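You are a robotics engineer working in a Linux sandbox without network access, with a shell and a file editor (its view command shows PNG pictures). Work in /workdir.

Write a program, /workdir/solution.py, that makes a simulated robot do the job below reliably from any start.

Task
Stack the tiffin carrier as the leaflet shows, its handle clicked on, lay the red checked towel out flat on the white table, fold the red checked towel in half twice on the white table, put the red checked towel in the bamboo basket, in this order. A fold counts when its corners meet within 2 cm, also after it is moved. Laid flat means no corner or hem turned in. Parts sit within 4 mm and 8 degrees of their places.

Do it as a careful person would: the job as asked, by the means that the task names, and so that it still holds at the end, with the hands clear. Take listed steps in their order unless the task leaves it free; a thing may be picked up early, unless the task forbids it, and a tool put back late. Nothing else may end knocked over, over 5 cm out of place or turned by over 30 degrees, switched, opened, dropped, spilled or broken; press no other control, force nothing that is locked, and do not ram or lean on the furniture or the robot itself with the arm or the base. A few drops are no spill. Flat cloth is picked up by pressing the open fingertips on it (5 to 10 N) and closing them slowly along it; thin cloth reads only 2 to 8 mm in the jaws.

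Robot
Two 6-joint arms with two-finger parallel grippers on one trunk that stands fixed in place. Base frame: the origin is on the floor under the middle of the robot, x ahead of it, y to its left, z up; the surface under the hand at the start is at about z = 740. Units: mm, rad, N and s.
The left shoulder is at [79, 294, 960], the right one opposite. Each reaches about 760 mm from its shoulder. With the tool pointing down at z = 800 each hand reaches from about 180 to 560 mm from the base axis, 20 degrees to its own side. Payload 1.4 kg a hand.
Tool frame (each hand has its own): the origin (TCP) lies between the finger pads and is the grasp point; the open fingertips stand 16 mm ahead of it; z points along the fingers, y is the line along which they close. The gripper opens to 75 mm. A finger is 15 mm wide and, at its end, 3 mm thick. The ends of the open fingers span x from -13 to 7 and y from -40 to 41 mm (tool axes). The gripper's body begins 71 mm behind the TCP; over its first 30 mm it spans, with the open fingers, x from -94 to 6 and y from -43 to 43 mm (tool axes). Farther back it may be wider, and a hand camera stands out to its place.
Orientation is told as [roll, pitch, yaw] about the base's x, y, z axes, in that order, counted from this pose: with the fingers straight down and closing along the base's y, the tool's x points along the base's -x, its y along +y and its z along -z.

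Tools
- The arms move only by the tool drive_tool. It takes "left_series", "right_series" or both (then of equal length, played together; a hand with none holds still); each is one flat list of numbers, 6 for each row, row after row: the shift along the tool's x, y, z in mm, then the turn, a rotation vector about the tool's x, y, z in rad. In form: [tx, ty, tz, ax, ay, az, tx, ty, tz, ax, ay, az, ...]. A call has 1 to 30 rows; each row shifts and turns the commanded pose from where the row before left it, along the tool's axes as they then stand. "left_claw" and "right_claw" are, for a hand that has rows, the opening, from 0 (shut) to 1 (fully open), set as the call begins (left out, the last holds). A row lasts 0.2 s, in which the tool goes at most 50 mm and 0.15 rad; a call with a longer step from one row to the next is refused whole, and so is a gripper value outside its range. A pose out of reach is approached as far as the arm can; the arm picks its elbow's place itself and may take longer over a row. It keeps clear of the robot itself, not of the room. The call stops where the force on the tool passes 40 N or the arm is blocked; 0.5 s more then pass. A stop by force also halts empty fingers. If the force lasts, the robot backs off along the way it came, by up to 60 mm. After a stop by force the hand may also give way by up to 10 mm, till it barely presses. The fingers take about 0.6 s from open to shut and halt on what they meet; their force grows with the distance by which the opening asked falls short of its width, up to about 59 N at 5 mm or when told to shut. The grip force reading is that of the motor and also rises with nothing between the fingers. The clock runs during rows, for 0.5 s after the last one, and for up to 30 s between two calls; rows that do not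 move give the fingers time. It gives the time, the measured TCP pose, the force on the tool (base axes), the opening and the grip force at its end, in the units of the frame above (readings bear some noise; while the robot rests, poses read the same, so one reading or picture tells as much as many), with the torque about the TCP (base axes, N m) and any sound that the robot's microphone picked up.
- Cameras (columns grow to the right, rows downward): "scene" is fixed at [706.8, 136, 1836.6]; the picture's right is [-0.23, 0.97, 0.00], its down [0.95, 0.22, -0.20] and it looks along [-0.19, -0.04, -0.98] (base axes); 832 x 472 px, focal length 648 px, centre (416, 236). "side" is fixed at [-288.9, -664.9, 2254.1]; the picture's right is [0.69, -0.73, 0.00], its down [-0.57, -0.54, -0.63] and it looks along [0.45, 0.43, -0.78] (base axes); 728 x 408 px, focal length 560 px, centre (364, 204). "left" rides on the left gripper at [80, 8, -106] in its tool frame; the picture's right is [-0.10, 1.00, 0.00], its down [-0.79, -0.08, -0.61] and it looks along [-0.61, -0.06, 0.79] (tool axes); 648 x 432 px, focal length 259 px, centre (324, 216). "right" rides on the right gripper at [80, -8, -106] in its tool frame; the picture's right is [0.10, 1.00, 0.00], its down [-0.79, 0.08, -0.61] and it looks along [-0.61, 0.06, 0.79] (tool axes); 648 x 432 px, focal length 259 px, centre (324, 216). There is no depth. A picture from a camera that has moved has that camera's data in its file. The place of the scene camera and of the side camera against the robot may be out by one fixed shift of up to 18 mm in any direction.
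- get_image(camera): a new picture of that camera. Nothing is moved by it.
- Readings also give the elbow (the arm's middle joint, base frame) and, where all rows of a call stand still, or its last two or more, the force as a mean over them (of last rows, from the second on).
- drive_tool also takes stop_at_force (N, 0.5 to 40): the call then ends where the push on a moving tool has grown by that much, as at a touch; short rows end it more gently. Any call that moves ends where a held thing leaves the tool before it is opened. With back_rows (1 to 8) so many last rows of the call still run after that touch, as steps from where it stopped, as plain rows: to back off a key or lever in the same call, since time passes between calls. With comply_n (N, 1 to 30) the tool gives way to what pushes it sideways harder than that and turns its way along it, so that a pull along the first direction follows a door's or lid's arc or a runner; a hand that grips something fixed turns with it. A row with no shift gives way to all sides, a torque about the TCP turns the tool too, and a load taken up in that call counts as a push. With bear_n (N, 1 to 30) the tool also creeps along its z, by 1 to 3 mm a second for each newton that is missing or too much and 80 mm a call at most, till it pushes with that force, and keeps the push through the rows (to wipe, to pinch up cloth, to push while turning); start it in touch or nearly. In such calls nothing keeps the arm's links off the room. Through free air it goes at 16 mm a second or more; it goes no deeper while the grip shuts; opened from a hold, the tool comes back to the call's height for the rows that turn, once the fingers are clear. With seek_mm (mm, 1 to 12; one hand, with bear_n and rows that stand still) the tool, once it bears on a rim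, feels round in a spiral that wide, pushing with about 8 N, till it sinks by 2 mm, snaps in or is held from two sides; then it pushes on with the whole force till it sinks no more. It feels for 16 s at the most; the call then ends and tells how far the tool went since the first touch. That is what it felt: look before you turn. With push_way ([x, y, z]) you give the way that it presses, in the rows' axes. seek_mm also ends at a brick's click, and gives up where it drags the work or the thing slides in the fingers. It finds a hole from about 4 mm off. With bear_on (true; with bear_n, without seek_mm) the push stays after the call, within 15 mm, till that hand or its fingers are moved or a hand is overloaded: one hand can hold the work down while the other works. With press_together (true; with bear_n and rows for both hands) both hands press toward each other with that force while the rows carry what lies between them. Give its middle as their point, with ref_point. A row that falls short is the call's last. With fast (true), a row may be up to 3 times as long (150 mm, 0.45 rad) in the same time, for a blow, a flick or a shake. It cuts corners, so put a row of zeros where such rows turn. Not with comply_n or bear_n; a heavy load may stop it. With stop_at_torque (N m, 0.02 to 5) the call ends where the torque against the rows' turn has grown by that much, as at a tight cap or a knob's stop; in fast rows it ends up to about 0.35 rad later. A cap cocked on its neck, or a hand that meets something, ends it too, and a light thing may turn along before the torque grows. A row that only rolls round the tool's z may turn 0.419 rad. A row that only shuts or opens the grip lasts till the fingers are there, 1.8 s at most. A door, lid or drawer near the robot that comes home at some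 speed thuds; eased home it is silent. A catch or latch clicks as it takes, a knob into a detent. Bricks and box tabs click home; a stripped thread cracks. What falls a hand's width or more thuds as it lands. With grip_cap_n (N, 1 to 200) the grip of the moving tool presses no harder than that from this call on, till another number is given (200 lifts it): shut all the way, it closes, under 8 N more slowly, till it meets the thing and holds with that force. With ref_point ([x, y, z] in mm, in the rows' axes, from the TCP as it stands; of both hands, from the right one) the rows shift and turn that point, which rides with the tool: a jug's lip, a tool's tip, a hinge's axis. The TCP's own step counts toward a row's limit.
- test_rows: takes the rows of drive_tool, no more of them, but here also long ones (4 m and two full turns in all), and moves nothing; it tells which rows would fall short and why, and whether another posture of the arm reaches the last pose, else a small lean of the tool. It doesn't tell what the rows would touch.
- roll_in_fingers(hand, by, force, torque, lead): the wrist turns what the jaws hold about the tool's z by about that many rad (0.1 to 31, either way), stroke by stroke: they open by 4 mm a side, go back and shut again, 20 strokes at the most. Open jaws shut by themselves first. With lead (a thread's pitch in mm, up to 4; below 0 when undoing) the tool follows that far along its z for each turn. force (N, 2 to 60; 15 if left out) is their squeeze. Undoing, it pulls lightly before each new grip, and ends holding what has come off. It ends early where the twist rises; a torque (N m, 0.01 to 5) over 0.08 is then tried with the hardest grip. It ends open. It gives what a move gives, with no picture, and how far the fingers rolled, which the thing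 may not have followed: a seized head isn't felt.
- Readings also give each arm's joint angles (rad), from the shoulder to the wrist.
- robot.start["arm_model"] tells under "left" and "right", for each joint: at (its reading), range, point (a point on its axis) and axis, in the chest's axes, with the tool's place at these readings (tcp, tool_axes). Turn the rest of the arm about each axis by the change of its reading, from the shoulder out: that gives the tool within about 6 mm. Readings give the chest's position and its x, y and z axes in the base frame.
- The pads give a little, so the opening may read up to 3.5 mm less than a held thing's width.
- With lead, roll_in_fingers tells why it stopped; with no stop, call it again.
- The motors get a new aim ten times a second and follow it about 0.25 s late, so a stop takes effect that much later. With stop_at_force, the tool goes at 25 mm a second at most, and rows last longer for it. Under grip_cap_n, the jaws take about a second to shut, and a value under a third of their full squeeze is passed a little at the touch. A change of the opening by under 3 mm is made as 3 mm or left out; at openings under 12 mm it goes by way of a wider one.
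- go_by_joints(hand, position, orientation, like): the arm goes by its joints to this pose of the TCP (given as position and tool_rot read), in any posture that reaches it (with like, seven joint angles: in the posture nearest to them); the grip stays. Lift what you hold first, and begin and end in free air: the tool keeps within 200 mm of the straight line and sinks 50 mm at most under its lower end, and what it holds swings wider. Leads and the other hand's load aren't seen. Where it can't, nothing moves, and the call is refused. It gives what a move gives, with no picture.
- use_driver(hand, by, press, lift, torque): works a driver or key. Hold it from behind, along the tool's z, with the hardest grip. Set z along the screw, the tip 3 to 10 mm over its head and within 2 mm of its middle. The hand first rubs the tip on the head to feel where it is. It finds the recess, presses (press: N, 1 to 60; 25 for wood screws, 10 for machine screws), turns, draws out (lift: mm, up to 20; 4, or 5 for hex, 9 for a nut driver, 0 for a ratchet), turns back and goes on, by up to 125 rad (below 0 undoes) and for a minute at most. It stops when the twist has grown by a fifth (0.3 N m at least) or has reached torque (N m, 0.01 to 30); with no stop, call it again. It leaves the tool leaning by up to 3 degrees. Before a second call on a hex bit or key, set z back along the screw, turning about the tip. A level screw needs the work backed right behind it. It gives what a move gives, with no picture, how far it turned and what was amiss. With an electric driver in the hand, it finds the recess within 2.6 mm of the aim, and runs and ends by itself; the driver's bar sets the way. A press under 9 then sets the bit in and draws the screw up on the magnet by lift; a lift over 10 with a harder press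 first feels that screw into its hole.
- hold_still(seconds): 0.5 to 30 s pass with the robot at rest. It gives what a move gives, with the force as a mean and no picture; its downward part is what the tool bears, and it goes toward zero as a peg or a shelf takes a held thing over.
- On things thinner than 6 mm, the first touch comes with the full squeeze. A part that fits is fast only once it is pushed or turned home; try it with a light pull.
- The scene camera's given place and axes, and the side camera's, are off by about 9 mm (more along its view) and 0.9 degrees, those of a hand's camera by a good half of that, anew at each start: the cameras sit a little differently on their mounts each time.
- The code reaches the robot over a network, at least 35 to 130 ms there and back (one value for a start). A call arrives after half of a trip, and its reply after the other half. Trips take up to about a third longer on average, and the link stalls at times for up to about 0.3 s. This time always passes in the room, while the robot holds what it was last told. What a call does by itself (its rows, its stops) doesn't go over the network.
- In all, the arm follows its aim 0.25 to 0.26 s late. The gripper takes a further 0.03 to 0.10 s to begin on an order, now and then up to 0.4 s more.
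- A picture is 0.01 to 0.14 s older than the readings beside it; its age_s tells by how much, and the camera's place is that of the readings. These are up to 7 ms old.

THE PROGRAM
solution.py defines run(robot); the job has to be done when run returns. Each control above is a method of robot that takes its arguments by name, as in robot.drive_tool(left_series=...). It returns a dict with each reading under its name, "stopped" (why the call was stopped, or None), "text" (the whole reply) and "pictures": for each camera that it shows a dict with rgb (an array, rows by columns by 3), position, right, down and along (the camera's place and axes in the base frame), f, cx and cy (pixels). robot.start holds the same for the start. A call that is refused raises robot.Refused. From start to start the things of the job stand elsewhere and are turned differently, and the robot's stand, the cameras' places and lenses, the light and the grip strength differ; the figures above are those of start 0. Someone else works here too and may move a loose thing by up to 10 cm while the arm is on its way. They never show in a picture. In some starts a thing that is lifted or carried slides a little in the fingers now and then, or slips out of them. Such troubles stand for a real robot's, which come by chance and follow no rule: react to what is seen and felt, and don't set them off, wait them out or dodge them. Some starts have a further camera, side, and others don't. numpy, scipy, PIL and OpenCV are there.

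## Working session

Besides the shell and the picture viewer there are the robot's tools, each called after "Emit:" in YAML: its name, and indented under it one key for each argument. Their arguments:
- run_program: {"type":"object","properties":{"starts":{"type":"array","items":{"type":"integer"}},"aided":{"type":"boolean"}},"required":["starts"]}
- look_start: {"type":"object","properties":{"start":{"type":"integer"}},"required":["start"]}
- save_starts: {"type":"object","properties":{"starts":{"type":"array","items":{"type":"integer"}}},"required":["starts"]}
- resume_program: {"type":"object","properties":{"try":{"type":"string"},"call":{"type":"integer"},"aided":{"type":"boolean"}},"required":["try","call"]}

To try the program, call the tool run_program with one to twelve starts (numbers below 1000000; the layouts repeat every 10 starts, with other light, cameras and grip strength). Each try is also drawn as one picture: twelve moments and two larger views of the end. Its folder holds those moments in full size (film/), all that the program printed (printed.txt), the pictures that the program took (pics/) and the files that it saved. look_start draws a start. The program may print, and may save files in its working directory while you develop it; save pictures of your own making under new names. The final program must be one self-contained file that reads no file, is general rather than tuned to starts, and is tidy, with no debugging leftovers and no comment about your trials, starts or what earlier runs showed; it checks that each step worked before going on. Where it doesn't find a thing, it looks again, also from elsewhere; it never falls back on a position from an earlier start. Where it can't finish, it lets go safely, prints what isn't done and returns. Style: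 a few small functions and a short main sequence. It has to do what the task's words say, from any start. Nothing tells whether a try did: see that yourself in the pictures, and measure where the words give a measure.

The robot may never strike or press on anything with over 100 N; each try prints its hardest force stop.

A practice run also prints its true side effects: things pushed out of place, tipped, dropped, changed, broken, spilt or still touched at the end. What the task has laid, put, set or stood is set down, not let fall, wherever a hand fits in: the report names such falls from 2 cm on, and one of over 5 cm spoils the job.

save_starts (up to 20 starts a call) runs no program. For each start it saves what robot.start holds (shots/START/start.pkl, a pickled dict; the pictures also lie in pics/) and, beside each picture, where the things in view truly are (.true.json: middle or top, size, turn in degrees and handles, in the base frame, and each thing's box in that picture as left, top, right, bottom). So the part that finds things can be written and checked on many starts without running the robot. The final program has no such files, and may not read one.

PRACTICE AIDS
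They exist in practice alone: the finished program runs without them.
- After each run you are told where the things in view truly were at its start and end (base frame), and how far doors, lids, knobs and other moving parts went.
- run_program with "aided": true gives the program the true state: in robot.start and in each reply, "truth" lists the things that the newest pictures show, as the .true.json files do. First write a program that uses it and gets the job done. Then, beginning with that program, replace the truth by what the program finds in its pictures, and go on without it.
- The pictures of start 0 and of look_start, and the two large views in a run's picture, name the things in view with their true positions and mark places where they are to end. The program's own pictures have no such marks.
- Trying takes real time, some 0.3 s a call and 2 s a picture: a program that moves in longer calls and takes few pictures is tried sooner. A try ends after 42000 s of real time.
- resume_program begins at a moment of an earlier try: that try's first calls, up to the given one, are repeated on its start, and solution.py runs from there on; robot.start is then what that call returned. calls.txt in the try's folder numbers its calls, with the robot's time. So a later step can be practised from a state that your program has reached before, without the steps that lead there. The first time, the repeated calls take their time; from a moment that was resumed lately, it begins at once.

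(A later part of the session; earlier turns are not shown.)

```bash
cd /workdir && cat src/40_arm.py src/50_parts.py
```

```text
# ---------------------------------------------------------------- moving

class Arm(Linkage):
    """One arm of the robot. All poses given to it and told by it are true ones."""

    def __init__(self, rig, name):
        super().__init__(name)
        self.rig = rig
        self.play = np.zeros(6)
        self.angles = self.joints(self.read_pose())
        self.boxes = np.array([[[-94, -48, -130], [10, 48, -62]],                                   # gripper body
                               [[-110, -65, -280], [20, 65, -130]],                                 # wrist
                               [[0, -14, -150], [80, 14, -105]],                                    # camera stalk
                               [[66, 8 * self.side - 17, -132], [104, 8 * self.side + 17, -92]]])   # camera

    def reading(self, what):
        return self.rig.readings[f"{self.name}_{what}"]

    def read_pose(self):
        roll, pitch, yaw = self.reading("tool_rot")
        return shift(self.reading("position")) @ turn("z", yaw) @ turn("y", pitch) @ turn("x", roll) @ DOWN

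    def follow(self):
        angles = self.joints(self.read_pose())
        self.play = np.clip(self.play - (angles - self.angles), -PLAY, PLAY)
        self.angles = angles

    @property
    def pose(self):
        return self.true_pose(self.angles + self.play, self.weight_torques(self.angles + self.faults[:6]), self.faults)

    @property
    def opening(self):
        return self.reading("opening")

    def line(self, start, end, pace=40.0, count=0):
        """Poses along the straight way; a wide turn goes round the side that the wrist allows."""
        yaw = (self.joints(end) - self.joints(start))[[0, 5]].sum()
        yaw += wrapped(bearing((end @ inv(start))[:2, :2].ravel() @ [[1, 0], [0, -1], [0, 1], [1, 0]]) - yaw)
        rest = step_between(start, turn("z", -yaw) @ end)[3:]
        way = end[:3, 3] - start[:3, 3]
        count = max(count, 1 + int(norm(way) / pace), 1 + int((abs(yaw) + norm(rest)) / 0.135))
        poses = []
        for part in np.arange(1, count + 1) / count:
            pose = turn("z", yaw * part) @ start @ step_pose(np.r_[0, 0, 0, rest * part])
            pose[:3, 3] = start[:3, 3] + way * part
            poses.append(pose)
        return poses

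    def sweep(self, start, end, pace=45.0):
        """Poses along the way on which all joints turn evenly."""
        error = self.shoulder_error(self.faults)
        first, last = (self.joints(inv(error) @ pose) for pose in (start, end))
        poses = [error @ self.links(q)[-1] for q in np.linspace(first, last, 9)]
        steps = np.array([step_between(a, b) for a, b in zip(poses, poses[1:])])
        count = 1 + int(8 * max(norm(steps[:, :3], axis=1).max() / pace, norm(steps[:, 3:], axis=1).max() / 0.135))
        return [error @ self.links(q)[-1] for q in np.linspace(first, last, count + 1)[1:]]

    def through(self, poses, pace=40.0):
        return [pose for start, end in zip(poses, poses[1:]) for pose in self.line(start, end, pace)]

    def rows(self, path):
        poses = [self.read_pose()] + [self.links(self.motor_angles(pose) - self.play)[-1] for pose in path]
        return [step_between(start, end) for start, end in zip(poses, poses[1:])]

    def clearance(self, pose, obstacles):
        """The gap between the hand, fingers aside, and the obstacles or the table."""
        middles, halves = self.boxes.mean(1), np.diff(self.boxes, axis=1)[:, 0] / 2
        gaps = np.maximum(abs(apply(inv(pose), obstacles)[:, None] - middles) - halves, 0)
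        lowest = apply(pose, middles)[:, 2] - halves @ abs(pose[2, :3])
        return min(norm(gaps, axis=-1).min(initial=999), lowest.min() - TABLE + 12)

    def run(self, path, claw=None, still=0, **options):
        return self.rig.drive({self: path}, claw, still, **options)

    def move(self, pose, pace=40.0, within=None, **options):
        """Go straight to a pose; with `within`, correct the soft joints' error down to that many mm."""
        self.run(self.line(self.pose, pose, pace), **options)
        if within:
            self.settle(pose, within)

    def settle(self, pose, within):
        for attempt in range(8):
            error = step_between(self.pose, pose)
            if norm(error[:3]) < within and norm(error[3:]) * 100 < within:
                return
            self.run(self.line(self.pose, self.pose @ step_pose(error * (1.0 if attempt < 3 else 0.6))))

    def grip(self, opening, still=3, **options):
        return self.run([], opening, still, **options)

    def look(self):
        picture = self.rig.robot.get_image(camera=self.name)["pictures"][self.name]
        return View(self, picture, self.opening, self.play)


class Rig:
    """The robot with its two arms."""

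    def __init__(self, robot):
        self.robot, self.readings, self.sounds = robot, robot.start, []
        self.left, self.right = self.arms = Arm(self, "left"), Arm(self, "right")

    def drive(self, paths, claw=None, still=0, **options):
        """Play paths of equal length, one for each arm named; True at a touch. `claw` is an opening in mm."""
        if any(arm.leeway(pose) < -0.03 for arm, path in paths.items() for pose in path):
            raise Trouble("a move is out of reach")
        rows = {arm: arm.rows(path) + [np.zeros(6)] * still for arm, path in paths.items()}
        for first in range(0, max(map(len, rows.values())), 30):
            for arm in rows:
                options[f"{arm.name}_series"] = np.ravel(rows[arm][first:first + 30]).tolist()
                if claw is not None:
                    options[f"{arm.name}_claw"] = claw / 75
            self.readings = self.robot.drive_tool(**options)
            self.sounds += [str(value) for key, value in self.readings.items() if "sound" in key]
            for arm in self.arms:
                arm.follow()
            if self.readings["stopped"] and "stop_at_force" in options:
                return True
            if self.readings["stopped"]:
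                raise Trouble(self.readings["stopped"])
        return False


def is_free(arm, path, obstacles, gap=8.0):
    return all(arm.leeway(pose) > 0.02 and arm.clearance(pose, obstacles) > gap for pose in path)


def route(arm, start, end, obstacles, load=()):
    """A way on which the hand, its fingertips and the points of its load pass above the obstacles."""
    points = np.vstack([TIP + [0, -25, 0], TIP, TIP + [0, 25, 0], *load])

    def passes(pose):
        offsets = apply(pose, points)[:, None] - obstacles
        return not ((norm(offsets[..., :2], axis=-1) < 22) & (offsets[..., 2] < 6)).any()

    def lifted(pose, height, inward):
        if height <= pose[2, 3] and not inward:
            return pose
        return arm.eased(shift(unit((arm.base - pose[:3, 3])[:2]) * inward, max(0, height - pose[2, 3])) @ pose)

    gap = min(10, arm.clearance(start, obstacles) - 1, arm.clearance(end, obstacles) - 1)
    detours = sorted(itertools.product((0, 110, 170, 215, 250, 275), (0, 40, 90, 150), (0, 40, 90, 150)), key=sum)
    for connect, (height, first, second) in itertools.product((arm.line, arm.sweep), detours):
        up, down = lifted(start, TABLE + height, first), lifted(end, TABLE + height, second)
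        if is_free(arm, (up, down), obstacles, gap):
            fine, path = (arm.line(start, up, pace) * (up is not start) + connect(up, down, pace)
                          + arm.line(down, end, pace) * (down is not end) for pace in (15, 30 if len(load) else 45))
            if is_free(arm, fine, obstacles, gap) and all(map(passes, fine[1:-2])):
                return path
    return None


def travel(arm, pose, obstacles, claw=None, within=None):
    path = route(arm, arm.pose, pose, obstacles, apply(inv(arm.hold), arm.held.body) if arm.held else ())
    if path is None:
        raise Trouble(f"the {arm.name} hand finds no free way")
    arm.run(path, claw)
    if within:
        arm.settle(pose, within)


def rise(arm, height):
    """Go straight up to a height over the table, or as far as the arm reaches."""
    poses = (arm.eased(raised(arm.pose, lift)) for lift in np.arange(20, TABLE + height + 20 - arm.pose[2, 3], 20))
    arm.run(arm.through([arm.pose, *itertools.takewhile(lambda pose: arm.leeway(pose) > 0.03, poses)]))


# ---------------------------------------------------------------- finding the frame and the table's edge

ROD_OFFSET, ROD_HEIGHT, ROD_RADIUS = 64.0, 182.0, 3.0
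FRAME_FLOOR, TIER_PITCH, LUG_HEIGHT, SOCKET_REACH = 4.0, 46.0, 39.0, 22.5


def strokes(*lines, spacing=2.0):
    """Points and tangents along straight lines."""
    points = [np.linspace(a, b, 2 + int(norm(np.subtract(b, a)) / spacing))[1:-1] for a, b in lines]
    tangents = [np.tile(unit(np.subtract(b, a)), (len(p), 1)) for (a, b), p in zip(lines, points)]
    return np.stack([np.vstack(points), np.vstack(tangents)])


def hoop(radius, height, count=48):
    return np.stack([circle(count) * radius + height * UP, np.cross(UP, circle(count))])


def both_ends(outline):
    return np.hstack([outline, outline * [-1, -1, 1]])


LUGS = both_ends(strokes(*[((58, y, LUG_HEIGHT), (74, y, LUG_HEIGHT)) for y in (-11.6, -4.7, 4.7, 11.6)],
                         *[((73, 4 * s, LUG_HEIGHT), (73, 12 * s, LUG_HEIGHT)) for s in (-1, 1)]))
TABS = both_ends(strokes(((54, -14, 3), (73, -14, 3)), ((54, 14, 3), (73, 14, 3)), ((73, -14, 3), (73, 14, 3)), spacing=4))


def outline_score(view, poses, outline):
    """How well an outline lies on the picture's edges, for one pose or a stack of them."""
    points, tangents = (part @ poses[..., :3, :3].swapaxes(-1, -2) for part in outline)
    return view.edge_strength(points + poses[..., None, :3, 3], tangents).mean(-1)


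def tube_score(view, poses, axis, radius):
    """The same for the two flanks of round bars along the given strokes."""
    points, tangents = (part @ poses[..., :3, :3].swapaxes(-1, -2) for part in axis)
    points = points + poses[..., None, :3, 3]
    flank = radius * unit(np.cross(tangents, points - view.eye))
    one, other = view.edge_strength(points + flank, tangents), view.edge_strength(points - flank, tangents)
    return ((one + other) / 4 + np.sqrt(one * other) / 2).mean(-1)


def best_pose(score, pose, spans, rounds=4, count=5):
    """Search ever finer grids of steps round a pose; spans are half widths for the six parts of a step."""
    for _ in range(rounds):
        steps = np.array(list(itertools.product(*[np.linspace(-s, s, count) if s else [0] for s in spans])))
        poses = pose @ np.array([step_pose(step) for step in steps[norm(steps, axis=1).argsort()]])
        scores = score(poses)
        pose, spans = poses[scores.argmax()], np.multiply(spans, 2.2 / count)
    return pose, scores.max()


def stack_top(count):
    """The height of the top rim over the frame's foot, with so many tiers in it."""
    return FRAME_FLOOR + (count - 1) * TIER_PITCH + RIM_HEIGHT


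def frame_score(views, poses, count):
    rods = both_ends(strokes(((ROD_OFFSET, 0, 10 + count * TIER_PITCH), (ROD_OFFSET, 0, ROD_HEIGHT)), spacing=6 - count))
    base = np.hstack([hoop(54, stack_top(count))] if count else [hoop(54, 4), hoop(50.5, 5), TABS])
    return np.mean([tube_score(view, poses, rods, ROD_RADIUS) + outline_score(view, poses, base) * (0.4 if count else 1)
                    for view in views], 0)


def find_frame(views, count, near=None):
    """The frame's pose, its x through the rods, and how well it fits the views."""
    def score(poses):
        return frame_score(views, poses, count)

    if near is not None:
        return best_pose(score, near, (6, 6, 0, 0, 0, 0.1), count=7)
    places = grid(np.arange(240, 620, 3.0), np.arange(0, 560, 3.0), TABLE)
    ring = hoop(54, stack_top(count), 24) if count else hoop(52.5, 4, 24)
    votes = sum(view.edge_strength(places[:, :, None] + ring[0], ring[1]).mean(-1) for view in views)
    found = []
    for _ in range(12):
        _, _, _, (column, row) = cv2.minMaxLoc(votes)
        cv2.circle(votes, (column, row), 5, 0, -1)
        poses = np.array([standing(places[row, column], yaw) for yaw in np.radians(np.arange(0, 180, 1.5))])
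        found.append(best_pose(score, poses[score(poses).argmax()], (3, 3, 0, 0, 0, 0.04)))
    return max(found, key=lambda item: item[1])


def find_table_edge(views):
    """A pose on the table's near edge, its x pointing onto the table."""
    edge = strokes(((0, -450, 0), (0, 450, 0)), spacing=10)
    poses = np.array([standing((x, 0), yaw) for x in np.arange(150, 420, 2.0) for yaw in np.arange(-0.08, 0.081, 0.008)])
    return poses[sum(outline_score(view, poses, edge) for view in views).argmax()]


# ---------------------------------------------------------------- the carrier's loose parts

Grip = collections.namedtuple("Grip", "pose width cost")       # the tool's pose in the part's axes


class Part:
    """A loose part of the carrier. Its pose is None while it is not known.

    `seat` is its height over the frame's foot when it is mounted, `guides` are the points that go onto the rods,
    `yaws` are the turns under which it looks the same, and `body` are points on its outside.
    """

    yaws = (0, np.pi)
    slide = np.array([8, 0.7, 8, 0.02, 0.3, 0.06])      # how it may shift and turn between the fingers

    def __init__(self, name, seat):
        self.name, self.seat, self.pose = name, seat, None

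    def fit(self, views, guess, pivot, spreads, first=None):
        """The pose that its outline shows, about `spreads` from the guess in the pivot's axes; None if it is not there."""
        def moved(step):
            return pivot @ step_pose(step * spreads) @ inv(pivot) @ guess

        def misfits(step):
            errors = [softened(self.misfit(view, pixels, moved(step))[:, None], slack / 4) for view, pixels in traces]
            return np.concatenate([step] + [7 * error / np.sqrt(len(error)) for error in errors])

        step, pose = np.zeros(6), guess if first is None else first
        for slack in (6.0, 3.0):
            traces = [(view, self.trace(view, pose, slack)) for view in views]
            traces = [(view, pixels) for view, pixels in traces if len(pixels) >= 30]
            if not traces:
                return None
            step = least_squares(misfits, step, ftol=1e-4, max_nfev=30).x
            pose = moved(step)
        errors = np.concatenate([self.misfit(view, pixels, pose) for view, pixels in traces])
        return pose if np.percentile(abs(errors), 70) < 2 else None

    def confirm(self, views, pose):
        """Its exact pose, if it stands near the given one."""
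        return self.fit(views, pose, shift(pose[:3, 3]), np.array([10, 10, 0, 0, 0, 0.2]))

    def in_hand(self, view, guess):
        return self.fit([view], guess, view.tool, self.slide)

    def stances(self):
        return [self.pose @ turn("z", yaw) for yaw in self.yaws]

    def resting(self, place, yaw):
        return standing(place, yaw)


class Tier(Part):
    """A bowl with two forked lugs along its x. It is held by its wall."""

    weight, threaded = 3.5, 5.0
    guides = np.array([[ROD_OFFSET, 0, LUG_HEIGHT - 2], [-ROD_OFFSET, 0, LUG_HEIGHT - 2]])
    body = np.vstack([circle(16) * 52, circle(6) * 25, circle(16) * 56 + 52 * UP, guides * [1.12, 1, 1]])

    def trace(self, view, pose, slack):
        return trace_rim(view, pose @ shift(0, 0, RIM_HEIGHT), slack)

    def misfit(self, view, pixels, pose):
        return rim_misfit(view, pixels, apply(pose, RIM_HEIGHT * UP), pose[:3, 2])

    @staticmethod
    def turned_to_lugs(views, pose, span):
        if pose is None:
            return None
        poses = np.array([pose @ turn("z", yaw) for yaw in np.arange(-span, span, 0.004)])
        return poses[gaussian_filter1d(sum(outline_score(view, poses, LUGS) for view in views), 2).argmax()]

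    def find(self, views):
        seen = [(view, rim_centre(view, view.tiers[self.name], TABLE + RIM_HEIGHT)) for view in views if self.name in view.tiers]
        if not seen:
            return None
        views, centres = zip(*largest_group(seen, 4))
        return self.turned_to_lugs(views, standing(np.median(centres, 0)), np.pi / 2)

    def in_hand(self, view, guess):
        rim, radii = inv(view.tool) @ guess @ shift(0, 0, RIM_HEIGHT), np.array([RIM_RADIUS + RIM_BEAD])
        starts = [view.tool @ turn("y", pitch) for pitch in (0, -0.3, 0.3)]
        tool, _ = max((best_pose(lambda tools: rim_edge(view, tools @ rim, radii, 36).mean((-1, -2)), start, (6, 0, 8, 0, 0.16, 0.08), 3)
                       for start in starts), key=lambda found: found[1])
        pose = self.fit([view], guess, view.tool, self.slide, tool @ inv(view.tool) @ guess)
        return self.turned_to_lugs([view], pose, 0.35)

    def grips(self):
        return [Grip(turn("z", side * slant) @ shift(11 * lean - 9, 51.8 * side, RIM_HEIGHT - 13) @ turn("y", -lean) @ DOWN @ shift(-TIP),
                     3, 0.2 * abs(lean - 0.15) + 0.1 * slant)
                for side in (1, -1) for slant in (0.17, 0.26, 0.45, 0.7) for lean in (0, 0.08, 0.15, 0.22, 0.3, 0.45, 0.6)]


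def largest_group(found, spread):
    """Of (item, place) pairs, those that most others agree with."""
    places = np.array([place for _, place in found])
    near = norm(places[:, None] - places, axis=-1) < spread
    return list(itertools.compress(found, near[near.sum(1).argmax()]))


class ColouredPart(Part):
    """A part that is found by a convex patch of colour, which the points `patch` span."""

    def misfit(self, view, pixels, pose):
        hull = view.pixels(apply(pose, self.patch))
        hull = hull[cv2.convexHull(hull.astype(np.float32), returnPoints=False).ravel()]
        normals = unit(np.roll(hull, -1, 0) - hull) @ [[0, -1], [1, 0]]
        return (pixels @ normals.T - (hull * normals).sum(1)).max(1) + 0.45

    def trace(self, view, pose, slack):
        pixels = np.vstack(view.blobs(self.colour) + [np.zeros((0, 2))])
        return pixels[abs(self.misfit(view, pixels, pose)) < slack ** 2 * 90 / norm(view.eye - pose[:3, 3])]

    def candidates(self, view):
        """Poses on the table at which a patch of this colour has the right shape."""
        for pixels in view.blobs(self.colour):
            places = view.on_level(pixels, TABLE + 12)[:, :2]
            centre, size, angle = cv2.minAreaRect(places.astype(np.float32))
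            if 65 < max(size) < 125 and 230 < centre[0] < 760 and abs(centre[1] - 100) < 400:
                pose = self.confirm([view], self.resting(centre, np.radians(angle + 90 * (size[0] > size[1]))))
                if pose is not None and np.percentile(abs(self.misfit(view, pixels, pose)), 80) < 2.5:
                    yield pose

    def find(self, views):
        seen = [((view, pose), pose[:2, 3]) for view in views for pose in self.candidates(view)]
        if not seen:
            return None
        views, poses = zip(*[item for item, _ in largest_group(seen, 20)])
        return self.confirm(views, poses[-1])


class Lid(ColouredPart):
    """A green disc that is held by its knob."""

    weight = 0.8
    yaws = np.arange(24) * np.pi / 12
    colour = (-7, 14, -7)
    patch = circle(60) * 53.1 + 7.8 * UP
    body = np.vstack([circle(16) * 54, circle(6) * 25, 27 * UP])
    slide = np.array([4, 0.7, 4, 0.03, 0.2, 0.01])

    def grips(self):
        return [Grip(shift(0, 0, 22) @ turn("y", -lean) @ DOWN @ shift(-1, 0, 3 * lean - 10), 16, 0.25 * abs(lean - 0.2))
                for lean in np.arange(0.1, 0.91, 0.1)]


class Handle(ColouredPart):
    """A wooden bar along x, with a socket at each end that opens along -z."""

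    weight, threaded = 0.6, 2.0
    colour = (6.2, 0, -6.2)
    patch = np.array(list(itertools.product((-1, 1), repeat=3)))[:, None] * [[40.4, 8.2, 4.8], [40.4, 6.2, 6.8]]
    patch = patch.reshape(-1, 3)
    guides = np.array([[ROD_OFFSET, 0, -SOCKET_REACH], [-ROD_OFFSET, 0, -SOCKET_REACH]])
    body = np.vstack([patch[::2], guides, guides * [1.12, 1, 0], [[0, 0, 7]]])
    sockets = both_ends(strokes(((ROD_OFFSET, 0, -6), (ROD_OFFSET, 0, -SOCKET_REACH))))
    on_side = turn("x", -np.pi / 2) @ turn("z", np.pi / 2)     # axes of a lying handle: x along the sockets, z up
    slide = np.array([6, 0.7, 6, 0.01, 0.2, 0.01])

    @property
    def upright(self):
        return self.pose[2, 2] > 0.7

    def resting(self, place, yaw):
        return standing(place, yaw, TABLE + 9) @ inv(self.on_side)

    def stances(self):
        return super().stances() if self.upright else [self.pose]

    def find(self, views):
        """It may lie on either side or stand on its sockets."""
        bar = super().find(views)
        if bar is None:
            return None
        place, yaw = bar[:2, 3], bearing(bar[:2, 2])
        views = sorted((view for view in views if view.sees(apply(bar, self.patch)).mean() > 0.4),
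                       key=lambda view: norm(view.eye - bar[:3, 3]))[:6]
        guesses = self.resting(place, yaw), self.resting(place, yaw + np.pi), standing(place, yaw + np.pi / 2, TABLE + SOCKET_REACH)
        poses = [pose for pose in (self.confirm(views, guess) for guess in guesses) if pose is not None]
        note('handle stances', *[self.socket_score(views, pose) for pose in poses])
        return max(poses, key=lambda pose: self.socket_score(views, pose), default=None)

    def socket_score(self, views, pose):
        return best_pose(lambda poses: sum(tube_score(view, poses, self.sockets, 7.2) for view in views), pose, (1.5, 0, 0, 0, 0, 0), 1)[1]

    def grips(self):
        """From above, across the wood."""
        axes, width = (np.eye(4), 18) if self.upright else (self.on_side @ shift(0, 0, 5) @ turn("z", np.pi / 2), 14)
        return [Grip(axes @ turn("z", yaw) @ turn("y", -lean) @ DOWN @ shift(2, 0, -6), width, 0.4 * lean)
                for yaw in self.yaws[:2 - self.upright] for lean in (0, 0.1, 0.2, 0.35, 0.5, 0.65)]

    def socket_grips(self):
        """On a socket of the lying handle, at a slant that allows it to be tipped upright."""
        return [Grip(self.on_side @ shift(18.5, end, -4.5) @ turn("y", -0.76) @ DOWN @ shift(-TIP), 15, 0) for end in (ROD_OFFSET, -ROD_OFFSET)]
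```

```bash
cd /workdir && cat src/60_tiffin.py src/90_main.py dev/debug.py dev/lib.py dev/lg.sh dev/show.py
```

```text
# ---------------------------------------------------------------- what stands where

class Scene:
    """What is known of the things on the table."""

    def __init__(self, rig):
        self.rig = rig
        self.sightings, self.fingertips = [], []
        self.loose = [Tier(name, FRAME_FLOOR + level * TIER_PITCH) for level, name in enumerate(TIERS)]
        self.loose += [Lid("lid", FRAME_FLOOR + 3 * TIER_PITCH), Handle("handle", ROD_HEIGHT + 6)]
        self.mounted, self.frame, self.edge = [], None, None

    @property
    def stacked(self):
        return min(len(self.mounted), len(TIERS))

    def obstacles(self, without=None):
        points = [apply(part.pose, part.body) for part in self.loose + self.mounted if part is not without and part.pose is not None]
        points.append(apply(self.frame, [(x, 0, z) for x in (-ROD_OFFSET, ROD_OFFSET) for z in np.linspace(0, ROD_HEIGHT, 13)]))
        return np.vstack(points)

    def rims(self, view):
        """The rims of the loose tiers in a view, as the calibration takes them."""
        view.tiers = find_tiers(view)
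        return [((part.name, self.round), TABLE + RIM_HEIGHT, view.tiers[part.name]) for part in self.loose if part.name in view.tiers]

    @property
    def round(self):
        return len(self.fingertips)

    def free_places(self, part):
        places = apply(self.edge, grid(np.arange(100, 221, 30), np.arange(-60, 141, 40), 0).reshape(-1, 3))[:, :2]
        room = norm(places[:, None] - self.obstacles(part)[:, :2], axis=-1).min(1)
        order = (norm(places - [420, 80], axis=1) - 2 * np.minimum(room, 170)).argsort()
        return places[order][room[order] > 80][:3]


# Postures to look from: x, y, lean, spin and roll.
LOOKOUTS = {"right": ((400, -190, 0, 0, 0), (400, -110, 0, 1.0, -0.3), (430, -90, 0, -1.2, 0.3),
                      (300, -130, 0, 0.5, 0.3), (480, -120, 0.35, 0.2, 0)),
            "left": ((360, 300, 0, 0, 0), (420, 330, 0, -1.2, 0.3), (400, 120, 0, -0.6, 0), (500, 130, 0.4, 0, 0),
                     (410, 160, 0, 1.7, -0.35), (300, 130, 0, 0.4, -0.3), (420, 140, 0, 0.4, 0.2))}


def look_around(arm):
    views = []
    for x, y, lean, spin, roll in LOOKOUTS[arm.name]:
        arm.run(arm.sweep(arm.pose, arm.easy((x, y, TABLE + 225 + 35 * arm.side), spin, roll, lean)), claw=75)
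        views.append(arm.look())
    return views


def survey(scene):
    """Look over the table from several postures, calibrate both arms by it and find the carrier's parts."""
    left, right = scene.rig.arms
    park(left)
    rise(right, 180)
    from_right = look_around(right)
    park(right)
    from_left = look_around(left)
    scene.fingertips += [(views[-1], fingertip_pixels(views)) for views in (from_right, from_left)]
    views = from_right + from_left
    for _ in range(2):
        sightings = [(view, scene.rims(view)) for view in views]
        calibrate(scene.rig.arms, scene.sightings + sightings, scene.fingertips[:2])
    scene.sightings += sightings
    for part in scene.loose:
        part.pose = part.find(views)
    scene.frame, _ = find_frame(from_left, scene.stacked)
    scene.edge = find_table_edge(views)
    note('survey', scene.frame, *[part.pose for part in scene.loose])


def park(arm):
    rise(arm, 240)
    arm.run(arm.sweep(arm.pose, arm.easy((280, 400 * arm.side, TABLE + 260))))


# ---------------------------------------------------------------- taking and setting down parts

Plan = collections.namedtuple("Plan", "arm start grip goal")


def plan_move(scene, arm, part, grips, goals, approach):
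    """The best way to take a part and bring it to one of the goals, or None.

    `approach` gives the tool's poses from its arrival near a goal to the goal itself.
    """
    def comfort(poses):
        leeway = min(map(arm.leeway, poses))
        gap = min(arm.clearance(pose, obstacles) for pose in poses) if leeway > 0.04 else 0
        return min(leeway, 0.25) + min(gap, 18) / 60 + min(arm.leeway(poses[-1]), 0.6) / 10 if gap > 7 else -np.inf

    obstacles, options = scene.obstacles(part), []
    for grip in grips:
        starts = [(comfort(from_above(start, grip.pose)), start) for start in part.stances()]
        ends = [(comfort(approach(goal, grip.pose)), goal) for goal in goals]
        starts, ends = (sorted(found, key=lambda item: -item[0])[:2] for found in (starts, ends))
        options += [(min(a, b) + max(a, b) / 10 - grip.cost, start, grip, goal)
                    for (a, start), (b, goal) in itertools.product(starts, ends) if min(a, b) > 0]
    for _, start, grip, goal in sorted(options, key=lambda option: -option[0])[:8]:
        if in_frame(scene, start) or route(arm, from_above(start, grip.pose)[0], approach(goal, grip.pose)[0],
                                           obstacles, apply(inv(grip.pose), part.body)):
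            return Plan(arm, start, grip, goal)
    return None


def from_above(pose, hold):
    return [raised(pose, 60) @ hold, pose @ hold]


def in_frame(scene, pose):
    return norm((pose - scene.frame)[:2, 3]) < 25


def check_hold(arm):
    """Look how the part sits in the hand. Gives the view, with the part blanked out."""
    part, view = arm.held, arm.look()
    pose = part.in_hand(view, view.tool @ inv(arm.hold)) if arm.opening > 0.8 else None
    if pose is None:
        raise Trouble(f"the {part.name} is not in the hand as it should be")
    arm.hold = inv(pose) @ view.tool
    note('held', arm.hold)
    view.blank(apply(pose, part.body))
    return view


def take(scene, part, plan):
    arm, start, grip, _ = plan
    note('take', part.name, arm.name, grip.pose, start, plan.goal)
    travel(arm, raised(start, 60) @ grip.pose, scene.obstacles(), claw=grip.width + 20, within=3)
    for height in (24, 0):
        view = arm.look()
        seen = part.confirm([view], start)
        note('seen', seen)
        if seen is None or norm((seen - start)[:3, 3]) > 7:
            raise Trouble(f"the {part.name} is not where it was")
        scene.sightings.append((view, scene.rims(view)))
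        start = seen
        arm.move(raised(start, height) @ grip.pose, pace=12, within=1.5)
    arm.grip(0)
    arm.held, arm.hold = part, grip.pose
    if not max(0.8, grip.width - 5) < arm.opening < grip.width + 4:
        raise Trouble(f"the fingers did not close on the {part.name} properly")
    arm.move(raised(start, 60) @ grip.pose, pace=15, within=4)
    check_hold(arm)


def release(arm, way_out=30 * UP):
    arm.grip(min(arm.opening + 12, 75))
    arm.held = None
    arm.move(shift(way_out) @ arm.pose, pace=12, within=3)


def set_down(arm, pose, way_out=30 * UP):
    arm.move(raised(pose, 8) @ arm.hold, pace=15, within=2)
    arm.move(raised(pose, -4) @ arm.hold, pace=4)
    release(arm, way_out)


def find_again(scene, arm, part, pose):
    """Look at a part that has just been set down."""
    rise(arm, 110)
    views = []
    for spin in np.array([0.9, 0, -0.9]) * np.sign(arm.angles[5]):
        arm.run(arm.sweep(arm.pose, arm.easy(np.r_[pose[:2, 3], TABLE + 130], spin, least=0.1)))
        views.append(arm.look())
    part.pose = part.find(views)
    note('found again', part.pose)
    if part.pose is None:
        raise Trouble(f"the {part.name} is not where it was set down")


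def bring_closer(scene, part):
    """Move a part, with either hand, to where the left hand can take it in comfort."""
    left = scene.rig.left
    goals = [part.resting(place, bearing(place - left.base[:2]) + yaw) for place in scene.free_places(part) for yaw in (-0.5, 0, 0.5)]
    if isinstance(part, Handle) and part.upright:
        goals = [standing(goal[:2, 3], bearing(goal[:2, 2]), TABLE + SOCKET_REACH) for goal in goals]
    goals = [goal @ inv(part.pose) @ stance for goal in goals for stance in part.stances()]
    for arm in scene.rig.arms:
        plan = plan_move(scene, arm, part, part.grips(), goals, from_above)
        if plan:
            if arm is not left:
                park(left)
            take(scene, part, plan)
            travel(arm, raised(plan.goal, 60) @ arm.hold, scene.obstacles(part))
            set_down(arm, plan.goal)
            find_again(scene, arm, part, plan.goal)
            if arm is not left:
                park(arm)
            return
    raise Trouble(f"the {part.name} is out of reach")


def stand_up(scene, handle):
    """Tip the lying handle onto its sockets; it rocks the last few degrees by itself."""
    arm = scene.rig.left
    tipped = shift(0, -7, 0) @ turn("x", 0.13) @ shift(0, 7, SOCKET_REACH)
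    goals = [standing(place, yaw) @ tipped for place in scene.free_places(handle) for yaw in np.arange(24) * np.pi / 12]
    plan = plan_move(scene, arm, handle, handle.socket_grips(), goals, from_above)
    if not plan:
        return bring_closer(scene, handle)
    take(scene, handle, plan)
    travel(arm, raised(plan.goal, 60) @ arm.hold, scene.obstacles(handle))
    check_hold(arm)
    set_down(arm, plan.goal, 28 * plan.goal[:3, 1] + 10 * UP)
    return find_again(scene, arm, handle, plan.goal)


# ---------------------------------------------------------------- building up the carrier

# Offsets to try when a part does not go in: along the line of the rods, across it, and turned.
NUDGES = ((0, 0, 0), (0, 2.2, 0), (0, -2.2, 0), (2.5, 0, 0), (-2.5, 0, 0), (0, 0, 0.04), (0, 0, -0.04))


def over_frame(arm, seat, hold, part):
    """The tool's poses beside the frame, where the camera sees it, above the rods, and on the way down."""
    over = raised(seat, ROD_HEIGHT + 16 - part.seat - part.body[:, 2].min()) @ hold
    aside = (over - seat)[:2, 3] if isinstance(part, Tier) else over[:2, 0] * 0.3
    beside = shift(-115 * aside / max(1, norm(aside)), 0) @ over
    return [arm.eased(beside), arm.eased(over), raised(over, -10 - 30 * isinstance(part, Tier)), raised(seat, 25) @ hold, seat @ hold]


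def aim_at_frame(scene, view, seat):
    """Make sure that the frame has not been moved, and correct the seat for the hand's present error."""
    frame, score = best_pose(lambda poses: frame_score([view], poses, scene.stacked), scene.frame, (7, 7, 0, 0, 0, 0), count=9)
    elsewhere, other_score = find_frame([view], scene.stacked)
    note('frame', frame, score, elsewhere, other_score)
    if other_score > 1.5 * score and norm((elsewhere - scene.frame)[:2, 3]) > 6:
        raise Trouble("the frame is not where it was")
    return shift(np.clip((frame - scene.frame)[:3, 3] / 2, -1.2, 1.2)) @ seat


def thread(arm, part, seat, nudges):
    """Lower a part until both of its guides are on the rods. Gives the seat as it proved to be."""
    entry = ROD_HEIGHT - part.guides[0, 2] - part.seat
    for x, y, yaw in nudges:
        aim = seat @ shift(x, y, 0) @ turn("z", yaw)
        arm.move(arm.eased(raised(aim, entry + 7) @ arm.hold), pace=20, within=0.7)
        arm.look()  # DEBUG
        arm.move(raised(aim, entry - 14) @ arm.hold, pace=4)
        check_hold(arm)
        depths = TABLE + ROD_HEIGHT - apply(arm.pose @ inv(arm.hold), part.guides)[:, 2]
        note('depths', depths)
        if depths.min() > part.threaded:
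            return aim
        arm.move(raised(arm.pose, 20), pace=8)
        check_hold(arm)
    raise Trouble(f"the {part.name} does not go onto the rods")


def lower_onto_seat(arm, part, seat):
    for x, y, _ in (NUDGES[0], *NUDGES[3:5], *NUDGES[1:3]):
        aim = seat @ shift(x, y, 0)
        arm.move(raised(aim, 11) @ arm.hold, pace=10, within=1.2)
        arm.move(raised(aim, -7) @ arm.hold, pace=4)
        height = (inv(seat) @ arm.pose @ inv(arm.hold))[2, 3]
        note('seat', inv(seat) @ arm.pose @ inv(arm.hold))
        if height < 2.2:
            return
    raise Trouble(f"the {part.name} does not go down into its place")


def click_on(arm, handle, seat):
    way = inv(arm.pose)[:3, :3] @ -UP
    for force in (12, 30):
        arm.run([], still=15, bear_n=force, push_way=way.tolist())
        note('pressed', inv(seat) @ arm.pose @ inv(arm.hold), arm.rig.sounds)
        arm.look()  # DEBUG
    for _ in range(6):  # DEBUG
        arm.move(raised(arm.pose, 8))  # DEBUG
        if arm.reading("contact_force")[2] < 2: break  # DEBUG


def inspect(scene, part, seat):
    """Look at the carrier from three sides: is the part in its place, and where is the frame now?"""
    arm, views = scene.rig.left, []
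    rise(arm, 240)
    for spin in np.array([1.2, 0, -1.2]) * np.sign(arm.angles[5]):
        back = apply(turn("z", bearing(seat[:3, 3] - arm.base) + spin), [15, 0, 0])
        arm.run(arm.sweep(arm.pose, arm.easy(np.r_[seat[:2, 3], TABLE + 250] - back, spin)))
        views.append(arm.look())
    part.pose = part.fit(views, seat, seat, np.array([6, 6, 6, 0.1, 0.1, 0.1]))
    scene.frame, _ = find_frame(views, scene.stacked, scene.frame)
    if part.pose is None:
        raise Trouble(f"the {part.name} is not on the carrier")
    error = inv(raised(scene.frame, part.seat)) @ part.pose
    note('inspect', scene.frame, error)
    return norm(error[:2, 3]) < 3.5 and error[2, 3] < 2.5 and norm(error[:2, 2]) < 0.05


def plan_mount(scene, part):
    arm = scene.rig.left
    seats = [raised(scene.frame, part.seat) @ turn("z", yaw) for yaw in part.yaws]
    return plan_move(scene, arm, part, part.grips(), seats, lambda seat, hold: over_frame(arm, seat, hold, part))


def mount(scene, part):
    """Put the next part on the carrier."""
    arm = scene.rig.left
    if part.pose is None:
        raise Trouble(f"the {part.name} is not in sight")
    for _ in range(3):
        if isinstance(part, Handle) and not part.upright:
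            stand_up(scene, part)
    plan = plan_mount(scene, part)
    if not plan:
        bring_closer(scene, part)
        plan = plan_mount(scene, part)
    if not plan:
        raise Trouble(f"there is no way to put the {part.name} on")
    take(scene, part, plan)
    seat = plan.goal
    if not in_frame(scene, plan.start):
        travel(arm, over_frame(arm, seat, arm.hold, part)[0], scene.obstacles(part))
        seat = aim_at_frame(scene, check_hold(arm), seat)
        arm.move(over_frame(arm, seat, arm.hold, part)[1], pace=25, within=3)
        check_hold(arm)
    if not isinstance(part, Lid):
        seat = thread(arm, part, seat, NUDGES)
    (click_on if isinstance(part, Handle) else lower_onto_seat)(arm, part, seat)
    release(arm)
    if not inspect(scene, part, seat):
        note('NOT SEATED')
    scene.loose.remove(part)
    scene.mounted.append(part)


# ---------------------------------------------------------------- the job

def let_go(scene, arm):
    """Put back what the hand holds, open it and lift it clear."""
    part = arm.held
    try:
        if part and arm.opening > 0.8 and (arm.pose @ inv(arm.hold))[2, 3] > part.pose[2, 3] + 5:
            if in_frame(scene, arm.pose @ inv(arm.hold)):
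                rise(arm, ROD_HEIGHT + 10 + arm.hold[2, 3] - part.body[:, 2].min())
            travel(arm, raised(part.pose, 60) @ arm.hold, scene.obstacles(part))
            set_down(arm, part.pose)
    except Trouble:
        arm.move(raised(arm.pose, TABLE + 10 - arm.pose[2, 3]), pace=10, stop_at_force=8)
    if arm.held or arm.opening < 10:
        release(arm, np.zeros(3))
    rise(arm, 240)


def persist(scene, step, *arguments, tries=5):
    """Do a step; after a mishap, let go, look over the table anew and try again."""
    for remaining in reversed(range(tries)):
        try:
            return step(scene, *arguments)
        except (Trouble, scene.rig.robot.Refused) as trouble:
            note('TROUBLE', trouble)
            for arm in scene.rig.arms:
                let_go(scene, arm)
            if not remaining:
                raise
            survey(scene)


def run(robot):
    scene = Scene(Rig(robot))
    survey(scene)
    for part in list(scene.loose):
        persist(scene, mount, part, tries=3)




# ==== development only ====
import pickle as _pk, time as _time, traceback as _tb, os as _os, re as _re
np.set_printoptions(precision=1, suppress=True, linewidth=200)
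def _fmt(x):
    if isinstance(x, np.ndarray) and x.shape == (4, 4):
        R = x[:3, :3] if x[2, 2] > 0 else x[:3, :3] @ DOWN[:3, :3]
        return '<%.1f %.1f %.1f | y%.1f p%.1f r%.1f>' % (*x[:3, 3], *Rotation.from_matrix(R).as_euler('ZYX', degrees=True))
    if isinstance(x, (float, np.floating)): return '%.2f' % x
    if isinstance(x, np.ndarray): return str(np.round(x, 1).tolist()).replace(' ', '')
    if isinstance(x, (list, tuple)): return '(' + ' '.join(map(_fmt, x)) + ')'
    return str(x)
def note(*a):
    with open('log.txt', 'a') as f: print(*map(_fmt, a), file=f)
class _Spy:
    def __init__(s, robot):
        s.r = robot; s.start = robot.start; s.Refused = robot.Refused; s.n = 0; s.seen = {}; s.truth = {}; s.tell(robot.start)
    def tell(s, r):
        for t in r.get('truth', []):
            s.truth[t['name']] = t
            if not _re.search('tier|tiffin|towel|basket', t['name']): continue
            d = (t.get('centre'), t.get('yaw'), t.get('tilt')) if 'own_corners' not in t else (np.array(t['own_corners']).astype(int).tolist(), t['lies_open'], t['top_z'])
            if d[0] and s.seen.get(t['name']) != d: s.seen[t['name']] = d; note('      TRUE', t['name'], str(d).replace('.0', '').replace(' ', ''))
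    def get_image(s, **k):
        r = s.r.get_image(**k); s.n += 1; s.last = r; s.tell(r); return r
    def drive_tool(s, **k):
        r = s.r.drive_tool(**k); s.n += 1
        for h in ('left', 'right'):
            if h + '_series' in k:
                _rig.readings = r; a = getattr(_rig, h); a.follow()
                note('   .', s.n, h[0], 't%.0f' % r['clock'], 'n%d' % (len(k[h + '_series']) // 6), a.pose @ shift(TIP), 'F', np.array(r[h + '_contact_force']), 'op', r[h + '_opening'], *[f'{a}={b}' for a, b in k.items() if 'series' not in a and 'claw' not in a])
        extra = {a: b for a, b in r.items() if b and not _re.match(r'(left|right)_|chest|clock|text|pictures|truth|.*joints allow', a)}
        if extra: note('   !!', s.n, str(extra)[:330])
        s.tell(r); return r
    def __getattr__(s, a):
        s.n += 1; return getattr(s.r, a)
_init = Rig.__init__
def _init2(self, robot):
    global _rig
    _rig = self; _init(self, robot)
Rig.__init__ = _init2
_look = Arm.look
def _look2(self):
    v = _look(self); r = self.rig.robot; v.n = r.n; _os.makedirs('v', exist_ok=True)
    P = dict(r.last['pictures'][self.name]); P['rgb'] = cv2.imencode('.png', P['rgb'])[1]
    _pk.dump((self.name, P, self.opening, self.play, self.faults, dict(r.truth)), open('v/%03d.pkl' % r.n, 'wb')); note('   look', r.n, self.name); return v
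Arm.look = _look2
_cal = calibrate
def calibrate(arms, *a):
    t = _time.time(); _cal(arms, *a)
    for arm in arms: note('   cal', arm.name, np.degrees(arm.faults[:6]), arm.faults[10:13], arm.faults[16:19], '%.1fs' % (_time.time() - t), ''.join(str(len(d)) for v, d in a[0] if v.arm is arm))
_run = run
def run(robot):
    t = _time.time()
    try: _run(_Spy(robot))
    except Exception: note(_tb.format_exc()); print(_tb.format_exc()[-200:])
    note('real', _time.time() - t)
import glob,pickle,sys,time,json,os
os.environ['OPENBLAS_NUM_THREADS']='1'
for _f in sorted(glob.glob('/workdir/src/*.py')): exec(compile(open(_f).read(),_f,'exec'))
from mont import mont
np.set_printoptions(precision=2,suppress=True,linewidth=170)
def bgr(x,g=150): return np.clip(x[...,::-1]*g,0,255).astype(np.uint8).copy()
def note(*a): pass
class FakeRig:
    def __init__(s):
        s.readings=pickle.load(open('/workdir/shots/0/start.pkl','rb')); s.left,s.right=s.arms=Arm(s,'left'),Arm(s,'right')
def rundir(r,s=None): return sorted(glob.glob(f'/workdir/runs/{r:03d}_*'+('' if s is None else f'start{s}')))[0]
def getview(d,n,faults=None):
    h,P,op,play,fl,truth=pickle.load(open(f'{d}/v/{n:03d}.pkl','rb')); P['rgb']=cv2.imdecode(P['rgb'],1)
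    a=getattr(FakeRig(),h); a.faults=fl if faults is None else faults[h]; v=View(a,P,op,play); v.truth=truth; v.n=n; v.raw=P['rgb'][...,::-1].copy(); return v
def looks(d): return sorted(int(os.path.basename(f)[:-4]) for f in glob.glob(d+'/v/*.pkl'))
def lab(im,t): cv2.putText(im,str(t),(4,18),0,.6,(0,255,255),2); return im
def dots(im,v,X,col=(0,255,255),k=1):
    for p in v.pixels(X).reshape(-1,2): cv2.circle(im,tuple(np.clip(np.round((p+.5)*k-.5),-99,9999).astype(int)),1,col,-1)
import re
def PP(t):
    x,y,z,a,b,c=map(float,re.findall(r'-?\d+\.\d+',t)[:6]); return shift(x,y,z)@turn('z',np.radians(a))@turn('y',np.radians(b))@turn('x',np.radians(c))
def rigid(A,B):
    a,b=A.mean(0),B.mean(0); H=(A-a).T@(B-b); th=np.arctan2(H[0,1]-H[1,0],H[0,0]+H[1,1]); return shift(b,0)@turn('z',th)@shift(-a,0)
def surveyed(r,s):
    """calibrated survey views, gauge (mine->truth), truth"""
    d=rundir(r,s); f=f'/workdir/my/cal_{r}_{s}.pkl'; N=looks(d)[:11]
    if not os.path.exists(f):
        V=[getview(d,n) for n in N]; rig=FakeRig()
        for v in V: v.arm=getattr(rig,v.arm.name)
        tips=[(W[0],fingertip_pixels(W)) for W in (V[:5],V[5:])]
        for _ in range(2):
            S=[(v,find_tiers(v)) for v in V]; calibrate(rig.arms,S,tips)
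        C=np.array([np.median([rim_centre(v,t[k],TABLE+RIM_HEIGHT) for v,t in S if k in t],0)[:2] for k in TIERS])
        pickle.dump(({a.name:a.faults for a in rig.arms},rigid(C,np.array([V[-1].truth[k]['centre'][:2] for k in TIERS]))),open(f,'wb'))
    F,G=pickle.load(open(f,'rb')); V=[getview(d,n,F) for n in N]
    return V,G,V[-1].truth
SETS=[(7,0),(8,1),(8,2),(8,3),(7,4),(8,5),(8,6),(8,7),(8,8),(8,9)]
def gauge_of(d):
    L=open(d+'/log.txt').read().split('\n'); lk=None
    for l in L:
        if l.startswith('   look'): lk=int(l.split()[1])
        if l.startswith('survey'): break
    sv=[PP(t) for t in re.findall('<.*?>',l)][:4]; v=getview(d,lk)
    return rigid(np.array([p[:2,3] for p in sv]),np.array([v.truth[k]['centre'][:2] for k in ('tiffin frame',)+TIERS]))
def held_views(r,s):
    d=rundir(r,s); G=gauge_of(d); out=[]; k=-1; name=''; prev=None
    for l in open(d+'/log.txt'):
        if l.startswith('nominal'): k+=1; name=TIERS[k]; prev=PP(l)@DOWN
        if l.startswith('take'): name=l[5:].split(' left')[0].split(' right')[0]; prev=PP(l)@DOWN
        if l.startswith('   look'): n=int(l.split()[1])
        if l.startswith('held'):
            g=PP(l)@DOWN; v=getview(d,n); v.arm.held=Tier('a',0) if 'tier' in name else Lid('l',0); v.arm.hold=g
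            v.torques=v.arm.weight_torques(v.angles+v.arm.faults[:6]); v.place(v.arm.faults); out.append((name,v,prev,g,G)); prev=g
    return out
#!/bin/bash
# lg.sh run start from-regex to-regex [grep -E keep]
sed -n "/$3/,/$4/p" /workdir/runs/$(printf %03d $1)_*start$2/log.txt | grep -E "${5:-.}" | sed 's/  */ /g; s/TRUE tiffin /T /; s/TRUE /T /; s/ | / /g; s/ p-\?0.0 r-\?0.0//g; s/ 740.0//g; s/ left$//' | cut -c1-170
# show.py run start n1 n2 ... [cN] [sF]
from lib import *
d=rundir(int(sys.argv[1]),sys.argv[2]); A=sys.argv[3:]
c=[int(a[1:]) for a in A if a[0]=='c'] or [3]; s=[float(a[1:]) for a in A if a[0]=='s'] or [.7]
N=[]
for a in A:
    if a[0].isdigit(): N+=[n for n in looks(d) if int(a.split('-')[0])<=n<=int(a.split('-')[-1])]
mont([lab(getview(d,n).raw[:350].copy(),n) for n in N],'/workdir/my/a.png',c[0],s[0])
```

View /workdir/start0/pics/000_scene.png

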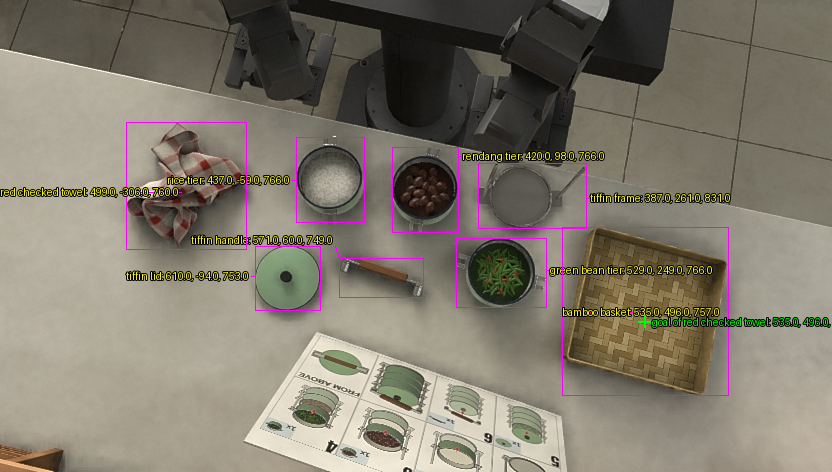

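```bash
cd /workdir && for s in 5 7 9; do echo == $s; dev/lg.sh 9 $s . real '^(inspect|NOT|seat|TROUBLE|survey|take|pressed|depths)' | cut -c1-120; done
```

```text
== 5
survey <400.4 347.1 y89.4> <448.7 23.9 y0.1> <422.5 190.7 y-5.2> <553.3 347.7 y83.3> <624.0 15.8 y71.9> <555.7 180.6 749
take rice tier left <-18.0 48.8 53.1 y14.9 p-8.6 r0.0> <448.7 23.9 y0.1> <400.4 347.1 744.0 y-90.6>
depths [13.4,13.9]
seat <-0.8 2.1 0.6 y-0.1 p0.1 r0.3>
inspect <400.1 346.8 y86.9> <2.0 -0.5 -0.7 y-177.4 p0.2 r1.5>
take rendang tier left <-27.6 -44.2 53.3 y-25.8 p-17.2 r-0.0> <422.5 190.7 y-5.2> <400.1 346.8 790.0 y86.9>
depths [9.2,9.2]
seat <0.4 -0.9 0.2 y0.0 p0.1 r0.0>
inspect <399.0 347.3 y86.8> <0.9 -0.7 0.3 y0.1 p0.2 r-0.3>
take green bean tier left <-28.4 -43.8 53.1 y-25.8 p-25.8 r0.0> <553.3 347.7 y83.3> <399.0 347.3 836.0 y86.8>
depths [11.3,11.6]
seat <0.3 -0.1 0.5 y0.0 p-0.0 r-0.3>
inspect <398.5 346.3 y88.2> <1.9 0.3 0.8 y-1.4 p-0.0 r0.7>
take lid left <-4.3 0.0 28.7 y0.0 p-40.1 r0.0> <624.0 15.8 y-33.1> <398.5 346.3 882.0 y-61.8>
TROUBLE the lid is not in the hand as it should be
survey <400.7 347.0 y86.3> None <557.4 179.5 749.0 y-99.2 p0.0 r90.0>
TROUBLE the lid is not in sight
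survey <400.3 347.5 y86.6> None <557.2 179.8 749.0 y-99.1 p0.0 r90.0>
TROUBLE the lid is not in sight
== 7
survey <398.1 255.9 y177.4> <408.2 -48.9 y8.8> <419.4 99.2 y7.9> <573.9 292.7 y-83.8> <583.6 -55.3 y177.0> <564.3 94.5 7
take rice tier left <-18.0 48.8 53.1 y14.9 p-8.6 r0.0> <408.2 -48.9 y8.8> <398.1 255.9 744.0 y-2.6>
TROUBLE the rice tier is not where it was
survey <398.6 256.0 y177.6> <435.4 -35.7 y8.8> <419.3 99.6 y7.6> <573.8 293.2 y-84.7> <583.3 -54.6 y168.0> <564.0 95.2 7
take rice tier left <-18.0 48.8 53.1 y14.9 p-8.6 r0.0> <435.4 -35.7 y8.8> <398.6 256.0 744.0 y-2.4>
depths [3.6,7.8]
depths [3.4,9.5]
depths [3.3,9.9]
depths [3.5,3.6]
depths [9.8,11.0]
seat <0.1 -0.3 0.1 y0.0 p-0.1 r0.1>
inspect <397.2 255.8 y177.3> <0.8 0.2 1.2 y-179.8 p0.7 r1.0>
take rendang tier left <-18.3 48.7 53.2 y14.9 p-12.6 r0.0> <419.3 99.6 y7.6> <397.2 255.8 790.0 y-2.7>
depths [8.9,9.7]
seat <1.5 -0.4 -0.8 y-0.1 p-0.3 r-0.2>
inspect <397.5 256.6 y177.0> <-1.1 1.0 0.5 y-179.7 p0.6 r0.4>
take green bean tier left <-38.3 35.4 53.1 y40.1 p-25.8 r0.0> <573.8 293.2 y-84.7> <397.5 256.6 836.0 y-3.0>
depths [11.0,11.1]
seat <-0.4 -0.8 -1.6 y-0.2 p-0.2 r-0.1>
inspect <403.8 254.7 y-178.1> <7.6 1.6 0.6 y175.1 p0.9 r-0.4>
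NOT SEATED
take lid left <-4.3 0.0 28.7 y0.0 p-40.1 r0.0> <583.3 -54.6 y-27.0> <403.8 254.7 882.0 y-73.1>
TROUBLE the lid is not in the hand as it should be
survey <397.6 252.5 y11.0> None <563.9 96.0 749.0 y-108.9 p0.0 r90.0>
TROUBLE the lid is not in sight
survey <397.5 252.7 y11.1> None <563.8 95.8 749.0 y-109.0 p0.0 r90.0>
TROUBLE the lid is not in sight
== 9
survey <381.9 266.4 y90.2> <446.0 -80.5 y21.2> <408.8 89.2 y-86.3> <564.1 252.0 y88.1> <614.6 -91.1 y167.4> <568.4 73.6 
take rice tier left <-13.5 50.2 53.1 y9.7 p-8.6 r0.0> <446.0 -80.5 y21.2> <381.9 266.4 744.0 y-89.8>
depths [4.0,8.4]
depths [7.0,6.4]
seat <0.5 1.2 4.8 y0.4 p-0.1 r0.1>
seat <3.2 1.8 4.9 y-0.1 p0.0 r0.2>
seat <-2.2 2.3 4.4 y0.1 p-0.1 r0.5>
seat <0.4 3.5 4.3 y0.1 p-0.2 r0.6>
seat <-0.9 -0.8 4.6 y0.1 p0.0 r0.2>
TROUBLE the rice tier does not go down into its place
survey <380.1 269.8 y86.1> <442.6 -85.8 y27.3> <408.8 88.2 y-86.3> <564.0 250.9 y87.8> <614.6 -92.7 y168.3> <568.5 72.6 
take rice tier left <-18.0 48.8 53.1 y14.9 p-8.6 r0.0> <442.6 -85.8 y27.3> <380.1 269.8 744.0 y-93.9>
depths [11.9,12.2]
seat <0.4 -1.8 -0.7 y-0.0 p-0.1 r-0.4>
inspect <378.1 269.4 y84.3> <0.8 1.5 0.5 y-178.1 p-0.1 r-0.1>
take rendang tier left <-18.0 48.8 53.1 y14.9 p-8.6 r0.0> <408.8 88.2 y-86.3> <378.1 269.4 790.0 y-95.7>
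depths [4.2,9.7]
depths [11.0,6.3]
seat <0.5 0.4 2.2 y-0.0 p-0.2 r-0.1>
inspect <378.1 269.9 y82.3> <-0.0 0.0 -0.0 y-178.0 p-0.4 r0.1>
take green bean tier left <-38.3 35.4 53.1 y40.1 p-25.8 r0.0> <564.0 250.9 y-92.2> <378.1 269.9 836.0 y-97.7>
depths [6.9,6.6]
seat <0.8 0.2 -1.1 y0.0 p-0.1 r-0.0>
inspect <377.0 270.1 y83.1> <0.8 0.2 -0.2 y179.2 p-0.2 r-0.0>
take lid left <-5.1 0.0 27.3 y0.0 p-51.6 r0.0> <614.6 -92.7 y-41.7> <377.0 270.1 882.0 y-66.9>
seat <1.1 1.1 -0.2 y0.3 p-0.6 r0.1>
inspect <376.8 270.5 y83.3> <0.9 -0.8 -0.9 y-149.5 p0.5 r-1.5>
take handle left <64.0 10.5 -11.1 y90.0 p46.5 r0.0> <568.5 72.6 749.0 y-91.7 p0.0 r90.0> <428.1 22.1 763.2 y135.0 p0.0 r
TROUBLE the handle is not where it was set down
survey <379.4 269.6 y81.3> <427.4 22.5 762.5 y-47.7>
take handle left <-2.0 0.0 6.0 y0.0> <427.4 22.5 762.5 y-47.7> <379.4 269.6 928.0 y-98.7>
depths [8.6,9.7]
pressed <-1.0 -0.9 4.5 y0.7 p-0.2 r0.8> ()
pressed <-1.1 -3.0 0.6 y0.7 p0.3 r2.3> ()
inspect <379.5 273.4 y78.1> <-3.1 1.7 1.3 y-176.0 p1.2 r-3.5>
NOT SEATED
```

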